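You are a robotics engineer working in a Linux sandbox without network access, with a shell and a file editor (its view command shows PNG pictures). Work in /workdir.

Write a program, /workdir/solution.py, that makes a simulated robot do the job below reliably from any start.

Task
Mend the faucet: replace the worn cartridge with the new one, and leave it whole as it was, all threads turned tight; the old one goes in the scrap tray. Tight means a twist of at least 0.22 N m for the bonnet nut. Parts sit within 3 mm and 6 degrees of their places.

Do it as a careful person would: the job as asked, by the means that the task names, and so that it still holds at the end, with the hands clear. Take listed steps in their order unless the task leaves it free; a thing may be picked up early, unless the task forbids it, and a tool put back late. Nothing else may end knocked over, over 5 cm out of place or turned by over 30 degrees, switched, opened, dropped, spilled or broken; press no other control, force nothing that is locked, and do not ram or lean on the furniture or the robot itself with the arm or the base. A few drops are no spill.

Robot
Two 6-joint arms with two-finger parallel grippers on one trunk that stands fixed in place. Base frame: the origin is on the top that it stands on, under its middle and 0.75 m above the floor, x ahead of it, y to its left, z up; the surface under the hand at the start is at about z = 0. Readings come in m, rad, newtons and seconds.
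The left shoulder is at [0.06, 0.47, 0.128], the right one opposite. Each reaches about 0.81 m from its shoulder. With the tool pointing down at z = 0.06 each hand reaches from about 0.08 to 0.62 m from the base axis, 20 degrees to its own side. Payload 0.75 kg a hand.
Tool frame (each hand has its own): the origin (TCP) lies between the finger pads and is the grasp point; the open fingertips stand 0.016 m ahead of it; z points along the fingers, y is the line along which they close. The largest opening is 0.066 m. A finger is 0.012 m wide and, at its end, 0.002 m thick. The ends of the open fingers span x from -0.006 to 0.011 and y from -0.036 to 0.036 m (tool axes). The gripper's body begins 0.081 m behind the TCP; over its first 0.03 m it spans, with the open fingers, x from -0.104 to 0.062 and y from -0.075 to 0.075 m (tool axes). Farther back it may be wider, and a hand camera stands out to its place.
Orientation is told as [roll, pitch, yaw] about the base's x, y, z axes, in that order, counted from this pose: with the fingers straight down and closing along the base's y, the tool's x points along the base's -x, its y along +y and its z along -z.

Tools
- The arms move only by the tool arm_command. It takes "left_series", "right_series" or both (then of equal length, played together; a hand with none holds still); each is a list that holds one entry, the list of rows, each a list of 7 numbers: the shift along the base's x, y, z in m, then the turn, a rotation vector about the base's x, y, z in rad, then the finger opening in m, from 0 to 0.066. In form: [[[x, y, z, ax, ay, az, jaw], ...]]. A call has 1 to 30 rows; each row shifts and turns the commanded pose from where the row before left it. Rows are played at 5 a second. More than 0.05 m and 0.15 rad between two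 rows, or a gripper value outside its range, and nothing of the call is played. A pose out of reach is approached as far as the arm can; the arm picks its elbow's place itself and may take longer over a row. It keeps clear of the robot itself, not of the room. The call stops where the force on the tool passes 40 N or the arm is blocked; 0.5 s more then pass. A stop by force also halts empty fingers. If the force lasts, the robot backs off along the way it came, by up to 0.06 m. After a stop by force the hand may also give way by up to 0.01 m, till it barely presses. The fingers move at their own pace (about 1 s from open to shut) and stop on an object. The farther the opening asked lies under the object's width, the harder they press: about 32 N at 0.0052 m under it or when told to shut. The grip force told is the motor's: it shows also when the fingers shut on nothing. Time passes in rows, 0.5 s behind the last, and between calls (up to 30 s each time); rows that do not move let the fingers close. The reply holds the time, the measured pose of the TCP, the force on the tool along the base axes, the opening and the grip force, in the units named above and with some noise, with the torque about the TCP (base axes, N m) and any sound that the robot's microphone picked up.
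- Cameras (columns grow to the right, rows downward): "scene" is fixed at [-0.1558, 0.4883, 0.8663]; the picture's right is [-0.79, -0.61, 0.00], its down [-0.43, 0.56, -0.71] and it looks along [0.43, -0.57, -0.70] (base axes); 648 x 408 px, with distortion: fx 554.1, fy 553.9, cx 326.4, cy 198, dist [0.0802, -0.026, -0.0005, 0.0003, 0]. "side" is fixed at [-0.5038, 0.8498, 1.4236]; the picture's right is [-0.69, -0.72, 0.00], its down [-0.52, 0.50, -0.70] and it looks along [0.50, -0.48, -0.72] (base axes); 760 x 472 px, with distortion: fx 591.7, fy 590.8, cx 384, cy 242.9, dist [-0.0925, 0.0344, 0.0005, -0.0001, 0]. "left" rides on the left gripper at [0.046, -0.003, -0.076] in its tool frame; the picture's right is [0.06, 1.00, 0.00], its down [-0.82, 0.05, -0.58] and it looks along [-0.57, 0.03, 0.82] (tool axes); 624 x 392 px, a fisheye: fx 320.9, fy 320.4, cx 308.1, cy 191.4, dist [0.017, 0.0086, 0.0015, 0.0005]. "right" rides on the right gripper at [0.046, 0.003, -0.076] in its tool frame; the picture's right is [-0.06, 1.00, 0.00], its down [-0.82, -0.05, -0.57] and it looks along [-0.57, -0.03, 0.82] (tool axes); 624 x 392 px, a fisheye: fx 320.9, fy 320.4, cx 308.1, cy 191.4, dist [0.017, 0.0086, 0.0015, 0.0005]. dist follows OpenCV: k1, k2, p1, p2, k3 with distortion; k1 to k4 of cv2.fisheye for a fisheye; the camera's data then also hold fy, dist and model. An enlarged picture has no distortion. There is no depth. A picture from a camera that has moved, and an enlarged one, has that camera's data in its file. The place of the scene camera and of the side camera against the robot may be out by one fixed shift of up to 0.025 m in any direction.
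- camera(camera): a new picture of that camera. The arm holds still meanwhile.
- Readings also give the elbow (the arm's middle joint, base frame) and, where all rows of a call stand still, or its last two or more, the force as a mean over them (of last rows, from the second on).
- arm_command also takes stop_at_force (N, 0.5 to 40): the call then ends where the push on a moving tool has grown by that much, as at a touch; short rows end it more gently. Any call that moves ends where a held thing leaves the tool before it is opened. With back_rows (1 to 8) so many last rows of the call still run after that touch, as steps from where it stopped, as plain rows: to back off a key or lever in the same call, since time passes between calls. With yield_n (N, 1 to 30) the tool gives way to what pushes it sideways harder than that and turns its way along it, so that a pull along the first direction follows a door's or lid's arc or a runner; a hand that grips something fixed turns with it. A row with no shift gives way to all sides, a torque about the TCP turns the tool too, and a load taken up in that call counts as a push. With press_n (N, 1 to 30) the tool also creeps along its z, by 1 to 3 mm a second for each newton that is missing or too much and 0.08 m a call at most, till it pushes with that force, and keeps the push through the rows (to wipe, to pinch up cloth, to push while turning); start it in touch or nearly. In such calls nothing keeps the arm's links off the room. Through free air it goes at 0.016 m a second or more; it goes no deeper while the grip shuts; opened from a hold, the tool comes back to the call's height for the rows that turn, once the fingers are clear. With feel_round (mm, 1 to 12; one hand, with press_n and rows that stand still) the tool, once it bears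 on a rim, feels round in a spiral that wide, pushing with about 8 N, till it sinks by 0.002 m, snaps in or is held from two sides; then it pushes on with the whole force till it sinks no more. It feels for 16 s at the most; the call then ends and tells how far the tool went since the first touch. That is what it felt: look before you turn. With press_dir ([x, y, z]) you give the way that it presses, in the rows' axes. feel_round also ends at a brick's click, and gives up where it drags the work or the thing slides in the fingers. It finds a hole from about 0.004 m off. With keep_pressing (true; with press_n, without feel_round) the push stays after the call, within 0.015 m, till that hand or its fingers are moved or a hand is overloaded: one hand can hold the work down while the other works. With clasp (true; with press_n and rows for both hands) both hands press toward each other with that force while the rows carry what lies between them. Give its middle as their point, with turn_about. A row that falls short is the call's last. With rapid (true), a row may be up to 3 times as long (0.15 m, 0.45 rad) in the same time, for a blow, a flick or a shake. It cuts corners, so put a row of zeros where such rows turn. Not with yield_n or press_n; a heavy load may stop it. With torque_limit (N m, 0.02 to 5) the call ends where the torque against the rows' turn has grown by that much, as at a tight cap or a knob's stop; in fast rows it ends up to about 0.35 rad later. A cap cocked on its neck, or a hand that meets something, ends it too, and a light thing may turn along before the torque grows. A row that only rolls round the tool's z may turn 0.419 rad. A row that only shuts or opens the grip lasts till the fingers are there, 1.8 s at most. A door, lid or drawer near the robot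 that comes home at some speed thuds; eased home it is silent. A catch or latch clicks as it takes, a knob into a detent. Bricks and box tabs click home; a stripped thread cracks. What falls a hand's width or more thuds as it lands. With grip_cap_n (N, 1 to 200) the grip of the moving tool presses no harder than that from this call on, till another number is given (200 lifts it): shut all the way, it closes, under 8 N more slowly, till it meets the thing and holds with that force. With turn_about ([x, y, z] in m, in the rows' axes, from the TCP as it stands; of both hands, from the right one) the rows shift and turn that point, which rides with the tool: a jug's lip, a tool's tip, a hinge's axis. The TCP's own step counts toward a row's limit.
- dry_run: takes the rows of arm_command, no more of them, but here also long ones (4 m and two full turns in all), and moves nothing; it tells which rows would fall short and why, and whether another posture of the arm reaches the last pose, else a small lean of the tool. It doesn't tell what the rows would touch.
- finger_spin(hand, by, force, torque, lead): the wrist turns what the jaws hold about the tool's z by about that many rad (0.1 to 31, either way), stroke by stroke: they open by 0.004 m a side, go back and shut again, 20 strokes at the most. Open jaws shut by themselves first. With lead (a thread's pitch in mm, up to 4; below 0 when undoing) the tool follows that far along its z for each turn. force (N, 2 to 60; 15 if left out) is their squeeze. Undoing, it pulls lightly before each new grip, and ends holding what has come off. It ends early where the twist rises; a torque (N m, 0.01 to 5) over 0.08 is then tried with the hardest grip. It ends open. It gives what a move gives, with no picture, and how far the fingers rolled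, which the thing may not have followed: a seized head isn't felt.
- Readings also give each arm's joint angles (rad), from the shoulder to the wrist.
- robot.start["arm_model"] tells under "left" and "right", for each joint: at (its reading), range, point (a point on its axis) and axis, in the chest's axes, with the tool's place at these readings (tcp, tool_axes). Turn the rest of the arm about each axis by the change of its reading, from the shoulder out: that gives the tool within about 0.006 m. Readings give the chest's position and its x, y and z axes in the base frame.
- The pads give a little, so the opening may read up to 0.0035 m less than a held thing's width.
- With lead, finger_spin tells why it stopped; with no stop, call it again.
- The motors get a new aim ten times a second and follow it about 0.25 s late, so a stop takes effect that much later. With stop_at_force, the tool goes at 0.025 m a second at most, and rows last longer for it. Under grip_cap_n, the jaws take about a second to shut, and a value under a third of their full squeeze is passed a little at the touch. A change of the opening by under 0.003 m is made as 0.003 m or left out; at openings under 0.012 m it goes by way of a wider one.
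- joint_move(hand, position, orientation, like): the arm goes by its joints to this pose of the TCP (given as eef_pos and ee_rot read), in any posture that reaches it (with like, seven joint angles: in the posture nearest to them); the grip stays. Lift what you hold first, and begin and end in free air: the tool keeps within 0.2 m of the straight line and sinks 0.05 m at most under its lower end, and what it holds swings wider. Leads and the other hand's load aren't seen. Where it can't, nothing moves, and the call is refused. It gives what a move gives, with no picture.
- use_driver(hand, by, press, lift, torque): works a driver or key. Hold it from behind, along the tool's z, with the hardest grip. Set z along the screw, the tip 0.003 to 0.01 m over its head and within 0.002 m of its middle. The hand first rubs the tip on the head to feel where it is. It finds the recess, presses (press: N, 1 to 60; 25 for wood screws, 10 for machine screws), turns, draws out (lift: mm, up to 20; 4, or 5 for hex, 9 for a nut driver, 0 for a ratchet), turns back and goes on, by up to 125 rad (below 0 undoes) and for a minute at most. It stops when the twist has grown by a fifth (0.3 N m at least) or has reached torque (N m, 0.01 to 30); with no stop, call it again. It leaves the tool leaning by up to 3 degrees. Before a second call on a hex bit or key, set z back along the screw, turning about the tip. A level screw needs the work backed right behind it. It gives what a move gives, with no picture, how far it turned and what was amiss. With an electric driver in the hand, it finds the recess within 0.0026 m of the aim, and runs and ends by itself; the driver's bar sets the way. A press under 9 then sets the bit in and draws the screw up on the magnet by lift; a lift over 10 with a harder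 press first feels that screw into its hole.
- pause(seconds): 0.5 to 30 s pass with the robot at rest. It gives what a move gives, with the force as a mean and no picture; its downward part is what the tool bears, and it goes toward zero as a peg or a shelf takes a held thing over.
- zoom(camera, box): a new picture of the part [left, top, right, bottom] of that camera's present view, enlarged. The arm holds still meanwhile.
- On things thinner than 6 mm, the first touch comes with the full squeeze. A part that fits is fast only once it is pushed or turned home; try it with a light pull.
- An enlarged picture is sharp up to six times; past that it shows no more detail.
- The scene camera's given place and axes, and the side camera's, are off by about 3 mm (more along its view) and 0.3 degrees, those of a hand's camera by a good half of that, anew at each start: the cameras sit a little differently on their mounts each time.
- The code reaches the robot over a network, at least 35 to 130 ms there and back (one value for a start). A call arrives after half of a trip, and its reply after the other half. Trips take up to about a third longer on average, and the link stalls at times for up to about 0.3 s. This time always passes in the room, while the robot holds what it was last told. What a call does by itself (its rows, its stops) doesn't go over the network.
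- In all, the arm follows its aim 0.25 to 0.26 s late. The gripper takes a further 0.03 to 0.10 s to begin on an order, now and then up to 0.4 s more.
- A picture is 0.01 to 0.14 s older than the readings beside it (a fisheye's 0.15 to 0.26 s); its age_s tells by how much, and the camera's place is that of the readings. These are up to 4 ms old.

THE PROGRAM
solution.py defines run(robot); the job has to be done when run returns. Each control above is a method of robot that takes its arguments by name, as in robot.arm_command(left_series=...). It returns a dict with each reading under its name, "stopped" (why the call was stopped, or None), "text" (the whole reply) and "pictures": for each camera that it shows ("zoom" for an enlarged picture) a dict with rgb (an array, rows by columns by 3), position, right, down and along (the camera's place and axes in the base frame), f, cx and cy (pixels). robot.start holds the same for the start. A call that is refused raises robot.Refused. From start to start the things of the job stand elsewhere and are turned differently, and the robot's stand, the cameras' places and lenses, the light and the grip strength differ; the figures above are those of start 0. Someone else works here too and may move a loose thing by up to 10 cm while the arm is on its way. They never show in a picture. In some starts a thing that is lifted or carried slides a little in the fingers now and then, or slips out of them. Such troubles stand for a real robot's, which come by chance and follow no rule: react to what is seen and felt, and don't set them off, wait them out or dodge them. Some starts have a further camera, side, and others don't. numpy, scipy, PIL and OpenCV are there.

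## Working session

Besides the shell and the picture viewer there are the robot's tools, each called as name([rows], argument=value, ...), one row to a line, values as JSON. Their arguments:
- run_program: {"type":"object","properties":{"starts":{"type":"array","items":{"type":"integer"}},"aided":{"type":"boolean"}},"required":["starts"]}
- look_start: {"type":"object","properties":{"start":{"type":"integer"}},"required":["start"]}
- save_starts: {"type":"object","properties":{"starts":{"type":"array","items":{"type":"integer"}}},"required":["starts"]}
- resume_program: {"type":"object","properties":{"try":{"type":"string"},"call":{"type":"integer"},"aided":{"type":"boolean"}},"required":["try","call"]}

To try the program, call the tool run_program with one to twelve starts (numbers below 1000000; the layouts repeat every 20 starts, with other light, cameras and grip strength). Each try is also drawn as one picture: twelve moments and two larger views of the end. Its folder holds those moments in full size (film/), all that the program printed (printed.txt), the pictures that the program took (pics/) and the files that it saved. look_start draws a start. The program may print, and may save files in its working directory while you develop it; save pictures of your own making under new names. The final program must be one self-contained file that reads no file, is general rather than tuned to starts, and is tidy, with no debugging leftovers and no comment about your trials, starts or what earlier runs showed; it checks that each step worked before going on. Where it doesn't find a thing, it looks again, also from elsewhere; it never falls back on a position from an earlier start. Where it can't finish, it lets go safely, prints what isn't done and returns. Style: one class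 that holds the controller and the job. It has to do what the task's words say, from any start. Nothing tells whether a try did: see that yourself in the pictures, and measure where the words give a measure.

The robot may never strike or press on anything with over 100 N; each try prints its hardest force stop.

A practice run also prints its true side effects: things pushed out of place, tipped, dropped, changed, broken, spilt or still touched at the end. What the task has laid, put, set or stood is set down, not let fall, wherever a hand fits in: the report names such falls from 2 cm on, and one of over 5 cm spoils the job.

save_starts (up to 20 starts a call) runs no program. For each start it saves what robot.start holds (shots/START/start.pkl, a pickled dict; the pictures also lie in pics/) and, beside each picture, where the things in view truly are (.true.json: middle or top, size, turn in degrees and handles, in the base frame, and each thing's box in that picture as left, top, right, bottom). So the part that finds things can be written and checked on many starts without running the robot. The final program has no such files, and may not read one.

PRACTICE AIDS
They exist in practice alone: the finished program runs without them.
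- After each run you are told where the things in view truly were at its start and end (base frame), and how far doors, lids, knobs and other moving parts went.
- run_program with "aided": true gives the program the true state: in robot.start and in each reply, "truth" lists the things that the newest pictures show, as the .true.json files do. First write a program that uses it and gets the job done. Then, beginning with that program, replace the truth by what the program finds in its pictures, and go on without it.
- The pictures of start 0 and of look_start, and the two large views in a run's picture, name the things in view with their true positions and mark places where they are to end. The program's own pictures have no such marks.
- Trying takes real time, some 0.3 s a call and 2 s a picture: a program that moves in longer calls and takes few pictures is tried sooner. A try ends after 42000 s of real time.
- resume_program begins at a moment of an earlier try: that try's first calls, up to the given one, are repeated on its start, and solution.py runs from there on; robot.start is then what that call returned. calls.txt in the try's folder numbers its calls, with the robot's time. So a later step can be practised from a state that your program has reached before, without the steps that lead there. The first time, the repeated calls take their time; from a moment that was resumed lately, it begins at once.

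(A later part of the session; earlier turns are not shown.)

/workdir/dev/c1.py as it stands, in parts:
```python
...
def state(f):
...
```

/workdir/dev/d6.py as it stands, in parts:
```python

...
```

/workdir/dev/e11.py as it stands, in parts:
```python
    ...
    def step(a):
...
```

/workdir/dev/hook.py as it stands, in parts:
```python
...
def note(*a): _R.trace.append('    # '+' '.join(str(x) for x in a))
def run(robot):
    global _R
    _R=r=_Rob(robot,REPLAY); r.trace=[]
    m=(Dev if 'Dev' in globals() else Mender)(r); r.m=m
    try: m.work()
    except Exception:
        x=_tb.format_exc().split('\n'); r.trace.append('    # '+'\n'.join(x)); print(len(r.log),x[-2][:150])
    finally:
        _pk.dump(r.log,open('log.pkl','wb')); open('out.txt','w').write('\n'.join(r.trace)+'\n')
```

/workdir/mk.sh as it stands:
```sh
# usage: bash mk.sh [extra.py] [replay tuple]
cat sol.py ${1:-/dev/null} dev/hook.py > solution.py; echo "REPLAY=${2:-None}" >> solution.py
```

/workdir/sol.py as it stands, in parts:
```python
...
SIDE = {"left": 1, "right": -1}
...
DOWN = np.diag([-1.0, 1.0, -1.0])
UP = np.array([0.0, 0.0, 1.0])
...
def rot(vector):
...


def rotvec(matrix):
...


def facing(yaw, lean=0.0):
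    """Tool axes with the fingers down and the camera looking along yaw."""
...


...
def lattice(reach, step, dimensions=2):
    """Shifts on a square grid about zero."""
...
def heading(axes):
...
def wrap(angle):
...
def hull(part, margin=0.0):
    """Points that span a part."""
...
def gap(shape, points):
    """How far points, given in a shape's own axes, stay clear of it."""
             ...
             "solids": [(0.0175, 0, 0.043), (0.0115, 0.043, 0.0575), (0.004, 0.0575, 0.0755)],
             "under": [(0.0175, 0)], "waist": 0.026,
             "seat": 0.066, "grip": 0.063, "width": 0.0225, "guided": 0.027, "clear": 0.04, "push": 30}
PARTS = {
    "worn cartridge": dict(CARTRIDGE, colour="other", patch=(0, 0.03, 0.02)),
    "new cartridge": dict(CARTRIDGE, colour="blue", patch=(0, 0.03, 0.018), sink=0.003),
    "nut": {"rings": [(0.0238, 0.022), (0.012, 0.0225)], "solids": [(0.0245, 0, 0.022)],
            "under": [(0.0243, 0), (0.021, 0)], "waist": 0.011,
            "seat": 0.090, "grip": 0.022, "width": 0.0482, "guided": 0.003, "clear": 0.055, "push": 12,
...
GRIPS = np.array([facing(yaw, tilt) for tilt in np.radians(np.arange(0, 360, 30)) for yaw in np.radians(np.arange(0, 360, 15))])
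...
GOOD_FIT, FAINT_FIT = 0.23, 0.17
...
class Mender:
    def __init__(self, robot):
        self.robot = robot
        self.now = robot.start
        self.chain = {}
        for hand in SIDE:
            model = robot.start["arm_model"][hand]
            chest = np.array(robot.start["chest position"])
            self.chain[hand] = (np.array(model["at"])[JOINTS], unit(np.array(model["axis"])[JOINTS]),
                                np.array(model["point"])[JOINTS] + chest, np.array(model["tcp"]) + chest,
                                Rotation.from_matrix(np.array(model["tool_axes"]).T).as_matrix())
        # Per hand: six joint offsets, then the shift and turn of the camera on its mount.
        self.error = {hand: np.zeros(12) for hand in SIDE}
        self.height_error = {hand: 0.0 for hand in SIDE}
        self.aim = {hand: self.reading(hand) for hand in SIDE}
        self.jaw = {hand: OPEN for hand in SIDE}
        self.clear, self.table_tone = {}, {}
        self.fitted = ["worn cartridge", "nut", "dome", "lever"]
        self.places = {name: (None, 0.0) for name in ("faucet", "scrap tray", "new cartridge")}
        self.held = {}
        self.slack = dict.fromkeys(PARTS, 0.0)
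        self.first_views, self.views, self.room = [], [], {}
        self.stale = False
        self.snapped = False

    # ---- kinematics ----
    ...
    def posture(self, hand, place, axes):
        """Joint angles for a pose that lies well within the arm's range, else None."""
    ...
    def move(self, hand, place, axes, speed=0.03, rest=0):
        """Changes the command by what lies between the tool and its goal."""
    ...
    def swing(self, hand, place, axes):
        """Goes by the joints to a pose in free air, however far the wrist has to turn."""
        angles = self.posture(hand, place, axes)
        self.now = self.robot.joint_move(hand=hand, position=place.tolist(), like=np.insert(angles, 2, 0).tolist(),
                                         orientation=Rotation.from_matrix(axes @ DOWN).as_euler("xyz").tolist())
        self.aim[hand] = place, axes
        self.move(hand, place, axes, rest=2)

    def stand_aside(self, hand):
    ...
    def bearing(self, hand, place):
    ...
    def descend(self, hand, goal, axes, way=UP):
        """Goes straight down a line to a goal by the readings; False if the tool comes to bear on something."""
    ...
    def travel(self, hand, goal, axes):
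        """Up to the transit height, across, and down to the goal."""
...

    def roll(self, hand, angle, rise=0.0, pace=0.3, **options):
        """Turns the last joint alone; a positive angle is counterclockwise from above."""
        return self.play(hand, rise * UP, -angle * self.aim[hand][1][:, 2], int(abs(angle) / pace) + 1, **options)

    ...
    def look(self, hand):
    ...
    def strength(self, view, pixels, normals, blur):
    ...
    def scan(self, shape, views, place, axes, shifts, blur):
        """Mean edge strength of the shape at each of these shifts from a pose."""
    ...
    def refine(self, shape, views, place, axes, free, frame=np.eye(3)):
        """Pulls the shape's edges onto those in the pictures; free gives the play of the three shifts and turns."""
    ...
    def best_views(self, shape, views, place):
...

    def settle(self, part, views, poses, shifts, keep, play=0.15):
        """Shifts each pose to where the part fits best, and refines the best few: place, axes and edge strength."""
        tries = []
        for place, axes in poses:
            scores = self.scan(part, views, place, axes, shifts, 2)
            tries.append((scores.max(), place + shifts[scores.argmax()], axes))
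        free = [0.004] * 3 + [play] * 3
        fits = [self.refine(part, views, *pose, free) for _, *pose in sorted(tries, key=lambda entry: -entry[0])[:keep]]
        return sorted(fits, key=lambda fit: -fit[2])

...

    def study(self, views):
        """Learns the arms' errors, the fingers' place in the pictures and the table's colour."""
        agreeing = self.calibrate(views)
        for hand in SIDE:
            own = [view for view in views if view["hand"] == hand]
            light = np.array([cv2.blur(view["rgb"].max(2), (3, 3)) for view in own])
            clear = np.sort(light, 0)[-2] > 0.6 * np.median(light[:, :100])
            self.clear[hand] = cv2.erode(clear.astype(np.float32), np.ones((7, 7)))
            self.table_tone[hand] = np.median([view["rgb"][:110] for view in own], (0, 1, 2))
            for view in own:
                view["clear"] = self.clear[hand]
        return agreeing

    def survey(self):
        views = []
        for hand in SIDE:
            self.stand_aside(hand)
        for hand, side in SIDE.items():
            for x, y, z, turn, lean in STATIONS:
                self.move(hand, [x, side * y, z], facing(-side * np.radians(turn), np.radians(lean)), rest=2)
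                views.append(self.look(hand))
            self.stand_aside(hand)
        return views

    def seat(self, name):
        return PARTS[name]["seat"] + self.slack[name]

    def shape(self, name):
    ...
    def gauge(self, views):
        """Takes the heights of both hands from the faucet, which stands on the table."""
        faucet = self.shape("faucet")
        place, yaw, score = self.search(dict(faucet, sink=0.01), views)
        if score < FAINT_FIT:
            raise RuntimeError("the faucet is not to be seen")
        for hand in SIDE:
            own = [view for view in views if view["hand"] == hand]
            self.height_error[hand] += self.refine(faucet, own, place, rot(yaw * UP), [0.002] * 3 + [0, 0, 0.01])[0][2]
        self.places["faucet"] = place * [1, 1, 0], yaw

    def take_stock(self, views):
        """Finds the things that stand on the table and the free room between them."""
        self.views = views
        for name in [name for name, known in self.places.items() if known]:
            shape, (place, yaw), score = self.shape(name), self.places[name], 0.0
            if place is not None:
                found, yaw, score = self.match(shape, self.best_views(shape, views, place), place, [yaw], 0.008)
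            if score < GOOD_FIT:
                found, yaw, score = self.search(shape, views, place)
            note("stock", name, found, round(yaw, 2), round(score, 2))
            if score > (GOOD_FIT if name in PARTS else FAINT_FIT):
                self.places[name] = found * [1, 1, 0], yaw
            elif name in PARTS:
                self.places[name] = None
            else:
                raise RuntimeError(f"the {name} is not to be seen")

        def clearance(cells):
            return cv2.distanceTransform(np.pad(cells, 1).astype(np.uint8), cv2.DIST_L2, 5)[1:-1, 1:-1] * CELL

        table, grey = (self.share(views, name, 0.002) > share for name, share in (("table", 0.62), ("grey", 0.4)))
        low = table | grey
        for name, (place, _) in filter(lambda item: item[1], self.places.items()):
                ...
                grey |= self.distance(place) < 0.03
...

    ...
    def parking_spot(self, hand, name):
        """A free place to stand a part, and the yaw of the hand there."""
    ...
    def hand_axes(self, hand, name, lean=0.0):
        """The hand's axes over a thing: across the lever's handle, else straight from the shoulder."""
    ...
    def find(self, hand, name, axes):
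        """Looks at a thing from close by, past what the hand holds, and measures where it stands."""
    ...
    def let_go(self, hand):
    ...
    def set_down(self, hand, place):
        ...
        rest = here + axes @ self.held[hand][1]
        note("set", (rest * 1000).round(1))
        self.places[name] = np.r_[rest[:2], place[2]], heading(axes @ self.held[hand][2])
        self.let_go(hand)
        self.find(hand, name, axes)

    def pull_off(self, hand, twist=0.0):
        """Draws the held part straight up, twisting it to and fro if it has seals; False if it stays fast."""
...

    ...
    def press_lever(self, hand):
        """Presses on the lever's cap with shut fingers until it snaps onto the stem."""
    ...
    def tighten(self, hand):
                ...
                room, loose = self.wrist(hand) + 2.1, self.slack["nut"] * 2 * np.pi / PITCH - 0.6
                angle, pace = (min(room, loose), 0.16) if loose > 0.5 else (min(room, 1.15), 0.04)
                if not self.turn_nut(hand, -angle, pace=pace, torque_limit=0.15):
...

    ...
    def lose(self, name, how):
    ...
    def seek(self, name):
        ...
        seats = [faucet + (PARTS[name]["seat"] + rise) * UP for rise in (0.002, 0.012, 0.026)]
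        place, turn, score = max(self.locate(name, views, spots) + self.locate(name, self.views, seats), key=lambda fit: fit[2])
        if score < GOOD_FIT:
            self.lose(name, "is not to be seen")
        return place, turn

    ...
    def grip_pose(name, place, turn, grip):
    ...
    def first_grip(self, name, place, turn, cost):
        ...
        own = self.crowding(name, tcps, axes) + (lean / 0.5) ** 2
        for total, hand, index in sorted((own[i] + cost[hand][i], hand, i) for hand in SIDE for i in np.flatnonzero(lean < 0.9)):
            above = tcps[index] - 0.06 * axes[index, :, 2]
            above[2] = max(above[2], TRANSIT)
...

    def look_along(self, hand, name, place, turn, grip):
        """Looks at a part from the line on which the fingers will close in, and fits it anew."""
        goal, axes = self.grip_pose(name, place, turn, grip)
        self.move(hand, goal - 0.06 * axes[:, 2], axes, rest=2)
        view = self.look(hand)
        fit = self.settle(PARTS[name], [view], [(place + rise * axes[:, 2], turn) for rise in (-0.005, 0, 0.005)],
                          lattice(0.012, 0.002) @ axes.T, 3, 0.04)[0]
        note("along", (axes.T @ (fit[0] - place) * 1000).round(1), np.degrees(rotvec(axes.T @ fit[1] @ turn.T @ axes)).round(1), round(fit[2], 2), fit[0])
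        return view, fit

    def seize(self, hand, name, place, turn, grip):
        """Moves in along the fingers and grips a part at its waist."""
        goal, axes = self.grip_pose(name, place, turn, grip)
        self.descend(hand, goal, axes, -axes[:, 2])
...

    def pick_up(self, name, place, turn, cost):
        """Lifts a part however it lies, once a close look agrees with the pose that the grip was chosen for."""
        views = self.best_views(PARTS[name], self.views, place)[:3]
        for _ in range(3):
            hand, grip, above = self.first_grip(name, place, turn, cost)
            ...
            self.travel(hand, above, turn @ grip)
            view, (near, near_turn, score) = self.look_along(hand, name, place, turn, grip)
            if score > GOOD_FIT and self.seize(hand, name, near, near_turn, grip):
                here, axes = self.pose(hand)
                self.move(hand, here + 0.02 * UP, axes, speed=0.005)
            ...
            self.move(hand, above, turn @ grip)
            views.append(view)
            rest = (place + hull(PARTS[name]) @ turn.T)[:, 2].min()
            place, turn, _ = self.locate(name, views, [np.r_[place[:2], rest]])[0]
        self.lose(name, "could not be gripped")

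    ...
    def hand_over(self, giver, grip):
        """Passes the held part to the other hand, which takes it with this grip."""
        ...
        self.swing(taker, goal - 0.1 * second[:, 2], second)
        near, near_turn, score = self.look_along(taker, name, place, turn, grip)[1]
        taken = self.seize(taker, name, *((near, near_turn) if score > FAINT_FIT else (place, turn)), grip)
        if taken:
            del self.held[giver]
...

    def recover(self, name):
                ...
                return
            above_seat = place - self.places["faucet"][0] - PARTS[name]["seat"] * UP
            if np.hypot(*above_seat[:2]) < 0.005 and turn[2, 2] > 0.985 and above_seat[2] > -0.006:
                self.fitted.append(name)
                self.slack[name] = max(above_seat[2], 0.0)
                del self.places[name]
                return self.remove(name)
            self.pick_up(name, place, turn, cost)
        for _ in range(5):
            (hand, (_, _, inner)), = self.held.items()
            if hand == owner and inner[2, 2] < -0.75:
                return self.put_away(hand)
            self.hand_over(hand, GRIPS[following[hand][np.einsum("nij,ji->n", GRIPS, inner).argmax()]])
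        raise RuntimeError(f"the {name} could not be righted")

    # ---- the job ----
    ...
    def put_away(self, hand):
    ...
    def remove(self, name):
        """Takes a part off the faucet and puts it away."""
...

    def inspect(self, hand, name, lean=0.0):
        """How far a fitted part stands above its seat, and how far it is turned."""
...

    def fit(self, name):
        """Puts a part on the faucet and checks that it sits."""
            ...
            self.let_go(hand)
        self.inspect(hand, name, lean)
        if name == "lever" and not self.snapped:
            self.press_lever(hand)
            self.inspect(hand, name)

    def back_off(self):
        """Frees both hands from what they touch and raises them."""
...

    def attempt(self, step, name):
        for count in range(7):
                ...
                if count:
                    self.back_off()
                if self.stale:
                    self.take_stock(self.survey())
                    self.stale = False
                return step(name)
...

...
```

```bash
cd /workdir && python3 - <<'E'
s=open('sol.py').read()
def rep(a,b,n=1):
    global s
    assert s.count(a)==n,(s.count(a),a)
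    s=s.replace(a,b)
# plausibility
a=s.index('    def settle('); b=s.index('    def study(')
s=s[:a]+'''    def on_seat(self, name, place, turn):
        offset = place - self.places["faucet"][0] - PARTS[name]["seat"] * UP
        return np.hypot(*offset[:2]) < 0.005 and offset[2] > -0.006 and turn[2, 2] > 0.985

    def possible(self, name, place, turn):
        """Whether a part can have this pose: on its seat, or outside both the faucet and the table."""
        points, (faucet, yaw) = place + hull(PARTS[name]) @ turn.T, self.places["faucet"]
        outside = points[:, 2].min() > -0.012 and gap(self.shape("faucet"), (points - faucet) @ rot(yaw * UP)) > -0.007
        return outside or self.on_seat(name, place, turn)

    def settle(self, name, views, poses, shifts, keep, play=0.15):
        """Shifts each pose to where the part fits best, and refines the best few: place, axes and edge strength."""
        def ranked(fits):
            return sorted(((*pose, score * self.possible(name, *pose)) for *pose, score in fits), key=lambda fit: -fit[2])

        scans = [self.scan(PARTS[name], views, *pose, shifts, 2) for pose in poses]
        tries = ranked((place + shifts[scan.argmax()], axes, scan.max()) for (place, axes), scan in zip(poses, scans))
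        return ranked(self.refine(PARTS[name], views, *fit[:2], [0.004] * 3 + [play] * 3) for fit in tries[:keep])

    def locate(self, name, views, spot):
        """The best fit of a part that rests at a spot in any attitude, or leans on something there."""
        part, waist = PARTS[name], PARTS[name]["waist"] * UP
        turns = [rot(yaw * UP) @ rot([roll, 0, 0]) for yaw in np.arange(0, 6.2, 0.16 if "turns" in part else 0.35)
                 for roll in np.arange(8 if "turns" in part else 5) * np.pi / 4]
        poses = [(spot - turn @ waist * [1, 1, 0] - (hull(part) @ turn[2]).min() * UP, turn) for turn in turns]
        fits = self.settle(name, views, poses, lattice(0.036, 0.004), 12)
        leans = [rot(0.25 * turn) for turn in lattice(1, 1, 3)]
        for count in (3, 2, 1):
            poses = [(place + (axes - lean @ axes) @ waist, lean @ axes) for place, axes, _ in fits[:count] for lean in leans]
            fits = self.settle(name, views, poses, lattice(0.006, 0.003, 3), 8)
        note("spot", spot, fits[0][0], np.degrees(np.arccos(fits[0][1][2, 2])).round(), round(fits[0][2], 2))
        return fits[0]

'''+s[b:]
rep('''        place, turn, score = max(self.locate(name, views, spots) + self.locate(name, self.views, seats), key=lambda fit: fit[2])
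        if score < GOOD_FIT:
            self.lose(name, "is not to be seen")
''','''        fits = [self.locate(name, self.best_views(PARTS[name], pictures, spot), spot)
                for pictures, group in ((views, spots), (self.views, seats)) for spot in group]
        place, turn, score = max(fits, key=lambda fit: fit[2])
        if score < (GOOD_FIT if self.on_seat(name, place, turn) else FAINT_FIT):
            self.elsewhere = not self.elsewhere
            self.lose(name, "is not to be seen")
''')
rep('''        for total, hand, index in sorted((own[i] + cost[hand][i], hand, i) for hand in SIDE for i in np.flatnonzero(lean < 0.9)):
''','''        usable = np.flatnonzero((lean < 0.9) & (own < 20))
        for total, hand, index in sorted((own[i] + cost[hand][i], hand, i) for hand in SIDE for i in usable):
''')
a=s.index('    def look_along('); b=s.index('    def seize(')
s=s[:a]+'''    def look_along(self, hand, name, place, turn, grip):
        """Looks at a part from the line on which the fingers will close in; fits it as it is and end over end."""
        goal, axes = self.grip_pose(name, place, turn, grip)
        self.move(hand, goal - 0.06 * axes[:, 2], axes, rest=2)
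        view, fits = self.look(hand), []
        for way in (turn, turn @ DOWN):
            origin = place + (turn - way)[:, 2] * PARTS[name]["waist"]
            poses = [(origin + rise * axes[:, 2], way) for rise in (-0.005, 0, 0.005)]
            fits.append(self.settle(name, [view], poses, lattice(0.012, 0.002) @ axes.T, 3, 0.04)[0])
        note("along", (axes.T @ (fits[0][0] - place) * 1000).round(1), np.degrees(rotvec(axes.T @ fits[0][1] @ turn.T @ axes)).round(1), round(fits[0][2], 2), round(fits[1][2], 2), fits[0][0])
        return view, *fits

'''+s[b:]
rep('''        views = self.best_views(PARTS[name], self.views, place)[:3]
''','''        views = self.best_views(PARTS[name], self.views, place)[:2]
''')
rep('''            view, (near, near_turn, score) = self.look_along(hand, name, place, turn, grip)
            if score > GOOD_FIT and self.seize(hand, name, near, near_turn, grip):
''','''            view, (*near, score), flipped = self.look_along(hand, name, place, turn, grip)
            if score > max(GOOD_FIT, flipped[2] - 0.02) and self.seize(hand, name, *near, grip):
''')
rep('''            views.append(view)
            rest = (place + hull(PARTS[name]) @ turn.T)[:, 2].min()
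            place, turn, _ = self.locate(name, views, [np.r_[place[:2], rest]])[0]
''','''            views += [view, view]
            rest = (place + hull(PARTS[name]) @ turn.T)[:, 2].min()
            place, turn, _ = self.locate(name, views, np.r_[(place + PARTS[name]["waist"] * turn[:, 2])[:2], rest])
''')
rep('''        near, near_turn, score = self.look_along(taker, name, place, turn, grip)[1]
        taken = self.seize(taker, name, *((near, near_turn) if score > FAINT_FIT else (place, turn)), grip)
''','''        *near, score = self.look_along(taker, name, place, turn, grip)[1]
        taken = self.seize(taker, name, *(near if score > GOOD_FIT else (place, turn)), grip)
''')
rep('''            above_seat = place - self.places["faucet"][0] - PARTS[name]["seat"] * UP
            if np.hypot(*above_seat[:2]) < 0.005 and turn[2, 2] > 0.985 and above_seat[2] > -0.006:
                self.fitted.append(name)
                self.slack[name] = max(above_seat[2], 0.0)
''','''            if self.on_seat(name, place, turn):
                self.fitted.append(name)
                self.slack[name] = max(place[2] - PARTS[name]["seat"], 0.0)
''')
rep('''        for _ in range(5):
            (hand, (_, _, inner)), = self.held.items()
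            if hand == owner and inner[2, 2] < -0.75:
                return self.put_away(hand)
            self.hand_over(hand, GRIPS[following[hand][np.einsum("nij,ji->n", GRIPS, inner).argmax()]])
        raise RuntimeError(f"the {name} could not be righted")
''','''        for passes in range(5):
            (hand, (_, _, inner)), = self.held.items()
            if hand == owner and inner[2, 2] < -0.75:
                return self.put_away(hand)
            if passes < 4:
                self.hand_over(hand, GRIPS[following[hand][np.einsum("nij,ji->n", GRIPS, inner).argmax()]])
        self.lay_down(hand)
        self.lose(name, "could not be righted")
''')
rep('''    def pull_off(self''','''    def lay_down(self, hand):
        """Lowers the held part onto a free place, however it lies in the fingers, and lets go."""
        spot = self.parking_spot(hand, self.held[hand][0])
        axes = facing(self.bearing(hand, spot)[0])
        self.travel(hand, spot + 0.11 * UP, axes)
        self.descend(hand, spot + 0.01 * UP, axes)
        self.let_go(hand)

    def pull_off(self''')
rep('''        note("set", (rest * 1000).round(1))
''','''        note("set", (rest * 1000).round(1))
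        if rest[2] > place[2] + 0.009:
            self.stale = True
            raise RuntimeError(f"something is in the way of the {name}")
''')
# roll
rep('''    def roll(self, hand, angle, rise=0.0, pace=0.3, **options):''','''    def roll(self, hand, angle, rise=0.0, pace=0.14, **options):''')
rep('''(min(room, loose), 0.16)''','''(min(room, loose), 0.14)''')
rep('''        angles = self.posture(hand, place, axes)
        self.now = self.robot.joint_move(''','''        angles = self.posture(hand, place, axes)
        if angles is None:
            raise RuntimeError(f"the {hand} arm has no posture for this")
        self.now = self.robot.joint_move(''')
# survey from elsewhere
rep('''                self.move(hand, [x, side * y, z], facing(''','''                place = [x + 0.04 * self.elsewhere, side * y, z + 0.015 * self.elsewhere]
                self.move(hand, place, facing(''')
rep('''        self.stale = False
        self.snapped = False
''','''        self.stale = self.elsewhere = self.snapped = False
        self.refitted = []
''')
rep('''        if score < FAINT_FIT:
            raise RuntimeError("the faucet is not to be seen")
''','''        if score < FAINT_FIT:
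            self.overlook("faucet")
''')
rep('''                raise RuntimeError(f"the {name} is not to be seen")

        def clearance''','''                self.overlook(name)

        def clearance''')
rep('''            self.elsewhere = not self.elsewhere
            self.lose(name, "is not to be seen")
''','''            self.overlook(name)
''')
rep('''    def seat(self, name):''','''    def overlook(self, name):
        """Has the next survey taken from other stations."""
        self.stale, self.elsewhere = True, not self.elsewhere
        raise RuntimeError(f"the {name} is not to be seen")

    def seat(self, name):''')
a=s.index('    def inspect('); b=s.index('    def fit(')
s=s[:a]+'''    def sits(self, hand, name, lean=0.0):
        """Whether a fitted part is down on its seat and points the right way."""
        view = self.find(hand, "faucet", self.hand_axes(hand, "faucet", lean))
        place, yaw = self.places["faucet"]
        seat, free = place + PARTS[name]["seat"] * UP, [0.001, 0.001, 0.004, 0, 0, 0.1 * (name == "lever")]
        found, axes, score = max((self.refine(PARTS[name], [view], seat + rise * UP, rot(yaw * UP), free)
                                  for rise in (0, 0.007)), key=lambda fit: fit[2])
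        note("seated", name, ((found - seat) * 1000).round(1), round(np.degrees(wrap(heading(axes) - yaw)), 1), round(score, 2))
        return score > GOOD_FIT and found[2] - seat[2] < 0.004 and abs(wrap(heading(axes) - yaw)) < np.radians(4.5)

'''+s[b:]
rep('''        self.inspect(hand, name, lean)
        if name == "lever" and not self.snapped:
            self.press_lever(hand)
            self.inspect(hand, name)
''','''        sits = self.sits(hand, name, lean)
        if name == "lever" and not self.snapped:
            self.press_lever(hand)
            sits = self.sits(hand, name)
        if not sits and self.refitted.count(name) < 2:
            self.refitted.append(name)
            self.remove(name)
            raise RuntimeError(f"the {name} did not sit right")
        if not sits:
            print(f"Not done: the {name} does not seem to sit right.")
''')
a=s.index('    def attempt(')
s=s[:a]+'''    def explore(self, _):
        """Takes the first survey, and learns the arms and the bench from it."""
        self.height_error = dict.fromkeys(SIDE, 0.0)
        views = self.survey()
        note("agree", self.study(views))
        self.gauge(views)
        self.take_stock(views)
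        note(self.height_error)
        self.first_views, self.stale = views, False

    def retire(self, _):
        """Lays down what the hands still hold and takes them clear."""
        for hand in list(self.held):
            self.lay_down(hand)
        for hand in SIDE:
            self.stand_aside(hand)

    def attempt(self, step, name):
        """Works at a step; after a trouble, frees the hands, surveys anew if things have moved, and tries again."""
        for count in range(7):
            try:
                if count:
                    self.back_off()
                if self.stale and step in (self.remove, self.fit):
                    self.take_stock(self.survey())
                    self.stale = False
                step(name)
                return True
            except Exception as trouble:
                print(f"Trouble: {trouble}.")
                note("TROUBLE", trouble, "" if isinstance(trouble, RuntimeError) else _tb.format_exc())
        return False

    def work(self):
        steps = [(self.explore, "bench")]
        steps += [(self.remove, name) for name in ("lever", "dome", "nut", "worn cartridge")]
        steps += [(self.fit, name) for name in ("new cartridge", "nut", "dome", "lever")]
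        while steps and self.attempt(*steps[0]):
            del steps[0]
        if steps:
            print("Not done:", ", ".join(f"{step.__name__} the {name}" for step, name in steps))
            self.attempt(lambda _: self.back_off(), "hands")
        self.attempt(self.retire, "hands")


def run(robot):
    Mender(robot).work()
'''
rep('''            self.attempt(lambda _: self.back_off(), "hands")
''','')
rep('''        for hand in list(self.held):
            self.lay_down(hand)
''','''        self.back_off()
        for hand in list(self.held):
            self.lay_down(hand)
''')
open('sol.py','w').write(s)
E
cd dev && sed -i 's/raise KeyError(.end.)/raise End()/; 1i class End(BaseException): pass' d6.py && sed -i 's/    except Exception:/    except BaseException:/' hook.py && python3 c1.py cache/024_start0_2.pkl cache/024_start16_2.pkl cache/024_start9_2.pkl cache/024_start0_0.pkl cache/024_start16_1.pkl
```

```text
cache/024_start0_2.pkl worn cartridge {'centre': [0.242, -0.271, 0.017], 'yaw': -44.0, 'tilt': 90} faucet [ 0.3694 -0.0758 -0.    ]
    spot [ 0.244 -0.264  0.   ] [ 0.2703 -0.244   0.0137] 90.0 0.31
    spot [ 0.16  -0.076  0.   ] [ 0.1831 -0.0565  0.0102] 94.0 0.1
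    spot [ 0.408 -0.1    0.   ] [ 0.4302 -0.0572  0.0275] 62.0 0.05
    spot [ 0.408  -0.1     0.0235] [ 0.4476 -0.0756  0.0506] 96.0 0.12
    spot [ 0.3694 -0.0758  0.068 ] [ 0.3698 -0.0388  0.0738] 49.0 0.13
    spot [ 0.3694 -0.0758  0.078 ] [ 0.3458 -0.0814  0.1353] 133.0 0.13
    spot [ 0.3694 -0.0758  0.092 ] [ 0.3532 -0.1095  0.1423] 133.0 0.17
 -> [ 0.2525 -0.263   0.0138] 90.0 22
cache/024_start16_2.pkl worn cartridge {'centre': [0.383, -0.278, 0.017], 'yaw': 121.0, 'tilt': 90} faucet [ 0.2256 -0.0244  0.    ]
    spot [ 0.376 -0.272  0.   ] [ 0.4131 -0.2578  0.0167] 91.0 0.26
    spot [0.148 0.    0.   ] [ 0.1672 -0.0254 -0.0077] 12.0 0.04
    spot [ 0.228 -0.072  0.   ] [ 0.2302 -0.0701 -0.0037] 19.0 0.06
    spot [0.148  0.     0.0235] [ 0.1857 -0.0211  0.097 ] 176.0 0.07
    spot [ 0.228  -0.072   0.0235] [ 0.2405 -0.0661  0.0855] 148.0 0.07
    spot [ 0.2256 -0.0244  0.068 ] [ 0.251  -0.0563  0.1398] 176.0 0.15
    spot [ 0.2256 -0.0244  0.078 ] [ 0.2607 -0.0636  0.1512] 173.0 0.16
    spot [ 0.2256 -0.0244  0.092 ] [0.2414 0.0138 0.1425] 139.0 0.14
 -> [ 0.3908 -0.2711  0.0162] 91.0 25
cache/024_start9_2.pkl worn cartridge {'centre': [0.034, -0.239, -0.733], 'yaw': 110.0, 'tilt': 90} faucet [ 0.3753 -0.1119 -0.    ]
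    spot [ 0.416 -0.12   0.   ] [ 0.4143 -0.1277  0.0492] 137.0 0.23
    spot [ 0.42  -0.244  0.   ] [ 0.4515 -0.2758  0.0696] 175.0 0.0
    spot [ 0.452 -0.316  0.   ] [ 0.3841 -0.3076  0.0322] 123.0 0.04
    spot [ 0.416  -0.12    0.0235] [ 0.4068 -0.1391  0.0208] 47.0 0.14
    spot [ 0.3753 -0.1119  0.068 ] [ 0.3932 -0.1417  0.0754] 54.0 0.0
    spot [ 0.3753 -0.1119  0.078 ] [ 0.3535 -0.1001  0.1323] 138.0 0.21
    spot [ 0.3753 -0.1119  0.092 ] [ 0.354  -0.1     0.1306] 134.0 0.19
 -> [ 0.4289 -0.1375  0.0301] 137.0 21
cache/024_start0_0.pkl dome {'centre': [0.246, -0.119, 0.029], 'yaw': -104.0, 'tilt': 134} faucet [ 0.3689 -0.076   0.    ]
    spot [ 0.236 -0.12   0.   ] [ 0.2358 -0.1183  0.0394] 131.0 0.41
    spot [ 0.16  -0.076  0.   ] [ 0.1594 -0.0685  0.0282] 115.0 0.23
    spot [ 0.416 -0.096  0.   ] [ 0.4752 -0.1355  0.0169] 78.0 0.1
    spot [ 0.416  -0.096   0.0235] [ 0.3913 -0.1214  0.0555] 79.0 0.12
    spot [ 0.3689 -0.076   0.09  ] [ 0.3689 -0.0652  0.092 ] 17.0 0.2
    spot [ 0.3689 -0.076   0.1   ] [ 0.3689 -0.0653  0.0918] 16.0 0.2
    spot [ 0.3689 -0.076   0.114 ] [ 0.4073 -0.0527  0.1461] 114.0 0.2
 -> [ 0.2464 -0.1179  0.0302] 131.0 17
cache/024_start16_1.pkl nut {'centre': [0.109, -0.278, 0.012], 'yaw': 120.0, 'tilt': 180} faucet [ 0.2254 -0.0246  0.    ]
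    spot [ 0.108 -0.276  0.   ] [ 0.1081 -0.2775  0.0226] 180.0 0.51
    spot [ 0.228 -0.072  0.   ] [ 0.2598 -0.073   0.0123] 57.0 0.0
    spot [0.22  0.012 0.   ] [0.212  0.001  0.0129] 43.0 0.0
    spot [ 0.228  -0.072   0.0235] [ 0.2489 -0.047   0.0419] 85.0 0.13
    spot [0.22   0.012  0.0235] [0.2077 0.0443 0.0383] 54.0 0.1
    spot [ 0.2254 -0.0246  0.092 ] [ 0.2245 -0.0217  0.0972] 150.0 0.0
    spot [ 0.2254 -0.0246  0.102 ] [ 0.2443 -0.0278  0.0931] 52.0 0.0
    spot [ 0.2254 -0.0246  0.116 ] [0.2357 0.006  0.1405] 126.0 0.21
 -> [ 0.1081 -0.2776  0.0116] 180.0 19
```

```bash
cd /workdir/dev && cat > c4.py <<'E'
from c1 import *
sol.note=lambda *a:0
D=[]
for f,sp in(('024_start0_2',[.244,-.264,0]),('024_start16_2',[.376,-.272,0])):
    m,S=state(f'cache/{f}.pkl'); n=S['name']; V=m.best_views(PARTS[n],m.views,np.array(sp))
    p,R,sc=m.locate(n,V,np.array(sp)); print(p,sc); D.append((m,n,V,p,R))
    zs=np.arange(-.002,.018,.0005); o=[]
    for z in zs:
        sh={'rings':[(.0177,z)],'screens':[(.0175,-.01,.043)]}; o.append(m.scan(sh,V,p,R,np.zeros((1,3)),0)[0])
    print(' '.join(f'{z*1000:.1f}:{x:.2f}' for z,x in zip(zs,o)))
for under in([(.0175,0)],[(.0175,0),(.0177,.004),(.0177,.012)],[(.0175,0),(.0177,.0045),(.0177,.007),(.0177,.0105),(.0177,.013)]):
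    for m,n,V,p,R in D:
        sh=dict(PARTS[n],under=under); print(round(m.refine(sh,V,p,R,[.004]*3+[.15]*3)[2],2),end=' ')
    print()
E
python3 c4.py
```

```text
[ 0.2703 -0.244   0.0137] 0.3136504296788391
-2.0:0.12 -1.5:0.19 -1.0:0.27 -0.5:0.31 0.0:0.31 0.5:0.25 1.0:0.19 1.5:0.15 2.0:0.15 2.5:0.19 3.0:0.28 3.5:0.36 4.0:0.36 4.5:0.26 5.0:0.14 5.5:0.10 6.0:0.18 6.5:0.30 7.0:0.35 7.5:0.30 8.0:0.21 8.5:0.12 9.0:0.09 9.5:0.13 10.0:0.24 10.5:0.34 11.0:0.35 11.5:0.25 12.0:0.13 12.5:0.09 13.0:0.16 13.5:0.28 14.0:0.34 14.5:0.31 15.0:0.24 15.5:0.17 16.0:0.11 16.5:0.07 17.0:0.04 17.5:0.03
[ 0.4131 -0.2578  0.0166] 0.2625081579284938
-2.0:0.14 -1.5:0.20 -1.0:0.25 -0.5:0.29 0.0:0.31 0.5:0.32 1.0:0.32 1.5:0.34 2.0:0.37 2.5:0.41 3.0:0.43 3.5:0.39 4.0:0.30 4.5:0.20 5.0:0.13 5.5:0.14 6.0:0.20 6.5:0.27 7.0:0.29 7.5:0.25 8.0:0.18 8.5:0.13 9.0:0.15 9.5:0.22 10.0:0.29 10.5:0.30 11.0:0.22 11.5:0.13 12.0:0.09 12.5:0.12 13.0:0.20 13.5:0.26 14.0:0.28 14.5:0.23 15.0:0.16 15.5:0.10 16.0:0.06 16.5:0.06 17.0:0.08 17.5:0.10
0.31 0.26 
0.32 0.26 
0.33 0.27 
```

```bash
cd /workdir && python3 - <<'E'
s=open('sol.py').read()
def rep(a,b,n=1):
    global s
    assert s.count(a)==n,(s.count(a),a)
    s=s.replace(a,b)
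rep('''"under": [(0.0175, 0)], "waist": 0.026,''','''"under": [(0.0176, z) for z in (0, 0.0036, 0.007, 0.0107, 0.014)], "waist": 0.026,''')
rep('''        if score < (GOOD_FIT if self.on_seat(name, place, turn) else FAINT_FIT):''','''        if score < GOOD_FIT:''')
open('sol.py','w').write(s)
E
cd dev && python3 c1.py cache/024_start16_2.pkl cache/024_start9_2.pkl | cut -c1-100; cd .. && bash mk.sh && python3 -c "import solution"
```

```text
cache/024_start16_2.pkl worn cartridge {'centre': [0.383, -0.278, 0.017], 'yaw': 121.0, 'tilt': 90} 
    spot [ 0.376 -0.272  0.   ] [ 0.4132 -0.2578  0.0162] 91.0 0.27
    spot [0.148 0.    0.   ] [ 0.1672 -0.0254 -0.0077] 12.0 0.04
    spot [ 0.228 -0.072  0.   ] [ 0.2302 -0.0701 -0.0037] 19.0 0.06
    spot [0.148  0.     0.0235] [ 0.1823 -0.0299  0.0944] 170.0 0.07
    spot [ 0.228  -0.072   0.0235] [ 0.238  -0.0456  0.0489] 83.0 0.07
    spot [ 0.2256 -0.0244  0.068 ] [ 0.2505 -0.0561  0.1396] 174.0 0.17
    spot [ 0.2256 -0.0244  0.078 ] [ 0.2503 -0.0558  0.1397] 176.0 0.17
    spot [ 0.2256 -0.0244  0.092 ] [0.2423 0.0169 0.1449] 124.0 0.15
 -> [ 0.3909 -0.2711  0.0159] 91.0 32
cache/024_start9_2.pkl worn cartridge {'centre': [0.034, -0.239, -0.733], 'yaw': 110.0, 'tilt': 90} 
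    spot [ 0.416 -0.12   0.   ] [ 0.4157 -0.13    0.0465] 137.0 0.25
    spot [ 0.42  -0.244  0.   ] [ 0.4309 -0.2861  0.0509] 139.0 0.0
    spot [ 0.452 -0.316  0.   ] [ 0.3968 -0.269   0.0196] 110.0 0.03
    spot [ 0.416  -0.12    0.0235] [ 0.4158 -0.1299  0.0466] 138.0 0.25
    spot [ 0.3753 -0.1119  0.068 ] [ 0.3727 -0.1123  0.0985] 134.0 0.0
    spot [ 0.3753 -0.1119  0.078 ] [ 0.3511 -0.1017  0.114 ] 109.0 0.15
    spot [ 0.3753 -0.1119  0.092 ] [ 0.3441 -0.1002  0.1211] 120.0 0.16
 -> [ 0.4307 -0.1391  0.0273] 137.0 28
```

run_program(starts=[40,41,42,43,45,48], aided=true)

```text
start 40: the program ran to its end; ended at 802 s after 623 calls; force stops 0; side effects: none; picture: runs/025_start40/film.png
truly, at the start (base frame, m): spare faucet middle [0.339, -0.077, 0.05], turned -90.0 degrees; new cartridge middle [0.307, 0.145, 0.042], turned 156.0 degrees; trim dome middle [0.368, -0.077, 0.105], turned -90.0 degrees; mixer lever middle [0.342, -0.077, 0.144], turned -90.0 degrees; scrap tray top [0.368, -0.296, 0.004], turned -90.0 degrees; scrap tray middle [0.368, -0.296, 0.013], turned -90.0 degrees; parts tray middle [0.351, 0.206, 0.005], turned -94.0 degrees; faucet leaflet middle [0.566, -0.048, 0.133], turned -87.0 degrees
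truly, at the end (base frame, m): spare faucet middle [0.341, -0.08, 0.05], turned -92.0 degrees; new cartridge middle [0.371, -0.081, 0.104], turned 150.0 degrees; trim dome middle [0.371, -0.081, 0.105], turned -91.0 degrees; bonnet nut middle [0.371, -0.081, 0.102], turned 174.0 degrees; mixer lever middle [0.344, -0.08, 0.144], turned -93.0 degrees; worn cartridge middle [0.368, -0.299, 0.042], turned -118.0 degrees; scrap tray top [0.369, -0.296, 0.004], turned -90.0 degrees; orange t-shirt middle [0.436, 0.453, 0.036], its own corners (two of the hem, then the upper outer ends) [[0.44, 0.374, 0.005], [0.432, 0.446, 0.005], [0.534, 0.502, 0.005], [0.359, 0.398, 0.005]], the middle of its top edge [0.459, 0.537, 0.009], 21% lying open; washing tub middle [0.445, 0.45, 0.035], turned -90.0 degrees; scrap tray middle [0.369, -0.296, 0.013], turned -90.0 degrees; parts tray middle [0.351, 0.206, 0.005], turned -94.0 degrees

start 41: the program ran to its end; ended at 788 s after 595 calls; force stops 0; side effects: none; picture: runs/025_start41/film.png
truly, at the start (base frame, m): spare faucet middle [0.177, -0.023, 0.05], turned -62.0 degrees; new cartridge middle [0.225, 0.183, 0.042], turned 123.0 degrees; trim dome middle [0.204, -0.009, 0.105], turned -62.0 degrees; mixer lever middle [0.18, -0.021, 0.144], turned -62.0 degrees; scrap tray top [0.26, -0.23, 0.004], turned -78.0 degrees; faucet leaflet middle [0.463, 0.023, 0.133], turned -92.0 degrees; scrap tray middle [0.26, -0.23, 0.013], turned -78.0 degrees; parts tray middle [0.26, 0.245, 0.005], turned -90.0 degrees
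truly, at the end (base frame, m): spare faucet middle [0.178, -0.025, 0.05], turned -63.0 degrees; new cartridge middle [0.204, -0.011, 0.104], turned 110.0 degrees; trim dome middle [0.204, -0.012, 0.105], turned -63.0 degrees; bonnet nut middle [0.204, -0.011, 0.102], turned -168.0 degrees; mixer lever middle [0.18, -0.023, 0.144], turned -64.0 degrees; worn cartridge middle [0.259, -0.228, 0.042], turned -77.0 degrees; scrap tray top [0.26, -0.23, 0.004], turned -78.0 degrees; orange t-shirt middle [0.336, 0.503, 0.036], its own corners (two of the hem, then the upper outer ends) [[0.34, 0.424, 0.005], [0.332, 0.496, 0.005], [0.434, 0.552, 0.005], [0.259, 0.448, 0.005]], the middle of its top edge [0.359, 0.587, 0.009], 21% lying open; washing tub middle [0.345, 0.5, 0.035], turned -90.0 degrees; parts tray middle [0.26, 0.245, 0.005], turned -90.0 degrees; scrap tray middle [0.26, -0.23, 0.013], turned -78.0 degrees

start 42: the program ran to its end; ended at 524 s after 407 calls; force stops 0; side effects: none; picture: runs/025_start42/film.png
truly, at the start (base frame, m): spare faucet middle [0.191, 0.019, 0.05], turned -88.0 degrees; new cartridge middle [0.202, 0.295, 0.042], turned -137.0 degrees; trim dome middle [0.221, 0.02, 0.105], turned -88.0 degrees; mixer lever middle [0.194, 0.019, 0.144], turned -88.0 degrees; scrap tray top [0.272, -0.211, 0.004], turned -75.0 degrees; faucet leaflet middle [0.47, 0.121, 0.133], turned -87.0 degrees; scrap tray middle [0.272, -0.211, 0.013], turned -75.0 degrees; parts tray middle [0.203, 0.28, 0.005], turned -95.0 degrees
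truly, at the end (base frame, m): spare faucet middle [0.193, 0.018, 0.05], turned -89.0 degrees; new cartridge middle [0.202, 0.295, 0.042], turned -137.0 degrees; trim dome middle [0.046, 0.243, 0.017], turned -107.0 degrees; bonnet nut middle [-0.082, 0.143, 0.012], turned 158.0 degrees; mixer lever middle [0.032, 0.15, 0.018], turned -90.0 degrees; worn cartridge middle [0.222, 0.021, 0.123], turned -60.0 degrees; scrap tray top [0.272, -0.211, 0.004], turned -75.0 degrees; orange t-shirt middle [0.336, 0.553, 0.036], its own corners (two of the hem, then the upper outer ends) [[0.34, 0.474, 0.005], [0.332, 0.546, 0.005], [0.434, 0.602, 0.005], [0.259, 0.498, 0.005]], the middle of its top edge [0.359, 0.637, 0.009], 21% lying open; washing tub middle [0.345, 0.55, 0.035], turned -90.0 degrees; parts tray middle [0.203, 0.28, 0.005], turned -95.0 degrees; scrap tray middle [0.272, -0.211, 0.013], turned -75.0 degrees
Trouble: the worn cartridge does not come off.
Trouble: the fingers did not close on the worn cartridge.
Trouble: the fingers did not close on the worn cartridge.
Trouble: the fingers did not close on the worn cartridge.
Trouble: the fingers did not close on the worn cartridge.
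Trouble: the fingers did not close on the worn cartridge.
Trouble: the fingers did not close on the worn cartridge.
Not done: remove the worn cartridge, fit the new cartridge, fit the nut, fit the dome, fit the lever

start 43: the program ran to its end; ended at 1028 s after 769 calls; force stops 0; side effects: none; picture: runs/025_start43/film.png
truly, at the start (base frame, m): spare faucet middle [0.201, 0.035, 0.05], turned -49.0 degrees; new cartridge middle [0.293, 0.276, 0.042], turned -157.0 degrees; trim dome middle [0.223, 0.054, 0.105], turned -49.0 degrees; mixer lever middle [0.203, 0.037, 0.144], turned -49.0 degrees; scrap tray top [0.324, -0.178, 0.004], turned -79.0 degrees; scrap tray middle [0.324, -0.178, 0.013], turned -79.0 degrees; parts tray middle [0.269, 0.289, 0.005], turned -79.0 degrees; faucet leaflet middle [0.533, 0.071, 0.133], turned -91.0 degrees; orange t-shirt middle [0.386, 0.553, 0.036], its own corners (two of the hem, then the upper outer ends) [[0.39, 0.474, 0.005], [0.382, 0.546, 0.005], [0.484, 0.602, 0.005], [0.309, 0.498, 0.005]], the middle of its top edge [0.409, 0.637, 0.009], 21% lying open; washing tub middle [0.395, 0.55, 0.035], turned -90.0 degrees
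truly, at the end (base frame, m): spare faucet middle [0.201, 0.045, 0.05], turned -45.0 degrees; new cartridge middle [0.222, 0.065, 0.104], turned 175.0 degrees; trim dome middle [0.222, 0.066, 0.105], turned -43.0 degrees; mixer lever middle [0.204, 0.046, 0.144], turned -44.0 degrees; worn cartridge middle [0.327, -0.18, 0.042], turned -73.0 degrees; scrap tray top [0.324, -0.178, 0.004], turned -79.0 degrees; orange t-shirt middle [0.386, 0.553, 0.036], its own corners (two of the hem, then the upper outer ends) [[0.39, 0.474, 0.005], [0.382, 0.546, 0.005], [0.484, 0.602, 0.005], [0.309, 0.498, 0.005]], the middle of its top edge [0.409, 0.637, 0.009], 21% lying open; washing tub middle [0.395, 0.55, 0.035], turned -90.0 degrees; parts tray middle [0.269, 0.289, 0.005], turned -79.0 degrees; scrap tray middle [0.324, -0.178, 0.013], turned -79.0 degrees
Trouble: the nut is not where it stood.
Trouble: the nut stands where the hand cannot take it.

start 45: the program ran to its end; ended at 782 s after 618 calls; force stops 0; side effects: none; picture: runs/025_start45/film.png
truly, at the start (base frame, m): spare faucet middle [0.273, -0.017, 0.05], turned -53.0 degrees; new cartridge middle [0.401, 0.205, 0.042], turned -4.0 degrees; trim dome middle [0.296, 0.001, 0.105], turned -53.0 degrees; mixer lever middle [0.275, -0.015, 0.144], turned -53.0 degrees; scrap tray top [0.365, -0.267, 0.004], turned -79.0 degrees; scrap tray middle [0.365, -0.267, 0.013], turned -79.0 degrees; parts tray middle [0.341, 0.242, 0.005], turned -90.0 degrees; faucet leaflet middle [0.573, -0.025, 0.133], turned -88.0 degrees
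truly, at the end (base frame, m): spare faucet middle [0.271, -0.019, 0.05], turned -53.0 degrees; new cartridge middle [0.295, -0.001, 0.104], turned -30.0 degrees; trim dome middle [0.295, -0.001, 0.105], turned -55.0 degrees; bonnet nut middle [0.295, -0.002, 0.102], turned -130.0 degrees; mixer lever middle [0.273, -0.017, 0.144], turned -53.0 degrees; worn cartridge middle [0.362, -0.264, 0.042], turned -83.0 degrees; scrap tray top [0.365, -0.267, 0.004], turned -79.0 degrees; orange t-shirt middle [0.436, 0.503, 0.036], its own corners (two of the hem, then the upper outer ends) [[0.44, 0.424, 0.005], [0.432, 0.496, 0.005], [0.534, 0.552, 0.005], [0.359, 0.448, 0.005]], the middle of its top edge [0.459, 0.587, 0.009], 21% lying open; washing tub middle [0.445, 0.5, 0.035], turned -90.0 degrees; scrap tray middle [0.365, -0.267, 0.013], turned -79.0 degrees; parts tray middle [0.341, 0.242, 0.005], turned -90.0 degrees

start 48: the program ran to its end; ended at 958 s after 726 calls; force stops 0; side effects: none; picture: runs/025_start48/film.png
truly, at the start (base frame, m): spare faucet middle [0.187, -0.073, 0.05], turned -103.0 degrees; new cartridge middle [0.231, 0.124, 0.042], turned 163.0 degrees; trim dome middle [0.216, -0.079, 0.105], turned -103.0 degrees; mixer lever middle [0.19, -0.073, 0.144], turned -103.0 degrees; scrap tray top [0.226, -0.293, 0.004], turned -85.0 degrees; orange t-shirt middle [0.336, 0.453, 0.036], its own corners (two of the hem, then the upper outer ends) [[0.34, 0.374, 0.005], [0.332, 0.446, 0.005], [0.434, 0.502, 0.005], [0.259, 0.398, 0.005]], the middle of its top edge [0.359, 0.537, 0.009], 21% lying open; washing tub middle [0.345, 0.45, 0.035], turned -90.0 degrees; scrap tray middle [0.226, -0.293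, 0.013], turned -85.0 degrees; faucet leaflet middle [0.474, -0.059, 0.133], turned -93.0 degrees; parts tray middle [0.249, 0.201, 0.005], turned -96.0 degrees
truly, at the end (base frame, m): spare faucet middle [0.188, -0.076, 0.05], turned -105.0 degrees; new cartridge middle [0.217, -0.083, 0.104], turned -43.0 degrees; trim dome middle [0.217, -0.084, 0.105], turned -102.0 degrees; bonnet nut middle [0.217, -0.083, 0.102], turned 173.0 degrees; mixer lever middle [0.192, -0.075, 0.144], turned -107.0 degrees; worn cartridge middle [0.222, -0.293, 0.042], turned -123.0 degrees; scrap tray top [0.226, -0.293, 0.004], turned -85.0 degrees; orange t-shirt middle [0.336, 0.453, 0.036], its own corners (two of the hem, then the upper outer ends) [[0.34, 0.374, 0.005], [0.332, 0.446, 0.005], [0.434, 0.502, 0.005], [0.259, 0.398, 0.005]], the middle of its top edge [0.359, 0.537, 0.009], 21% lying open; washing tub middle [0.345, 0.45, 0.035], turned -90.0 degrees; scrap tray middle [0.226, -0.293, 0.013], turned -85.0 degrees; parts tray middle [0.249, 0.201, 0.005], turned -96.0 degrees
Trouble: the new cartridge slipped out of the fingers.
```

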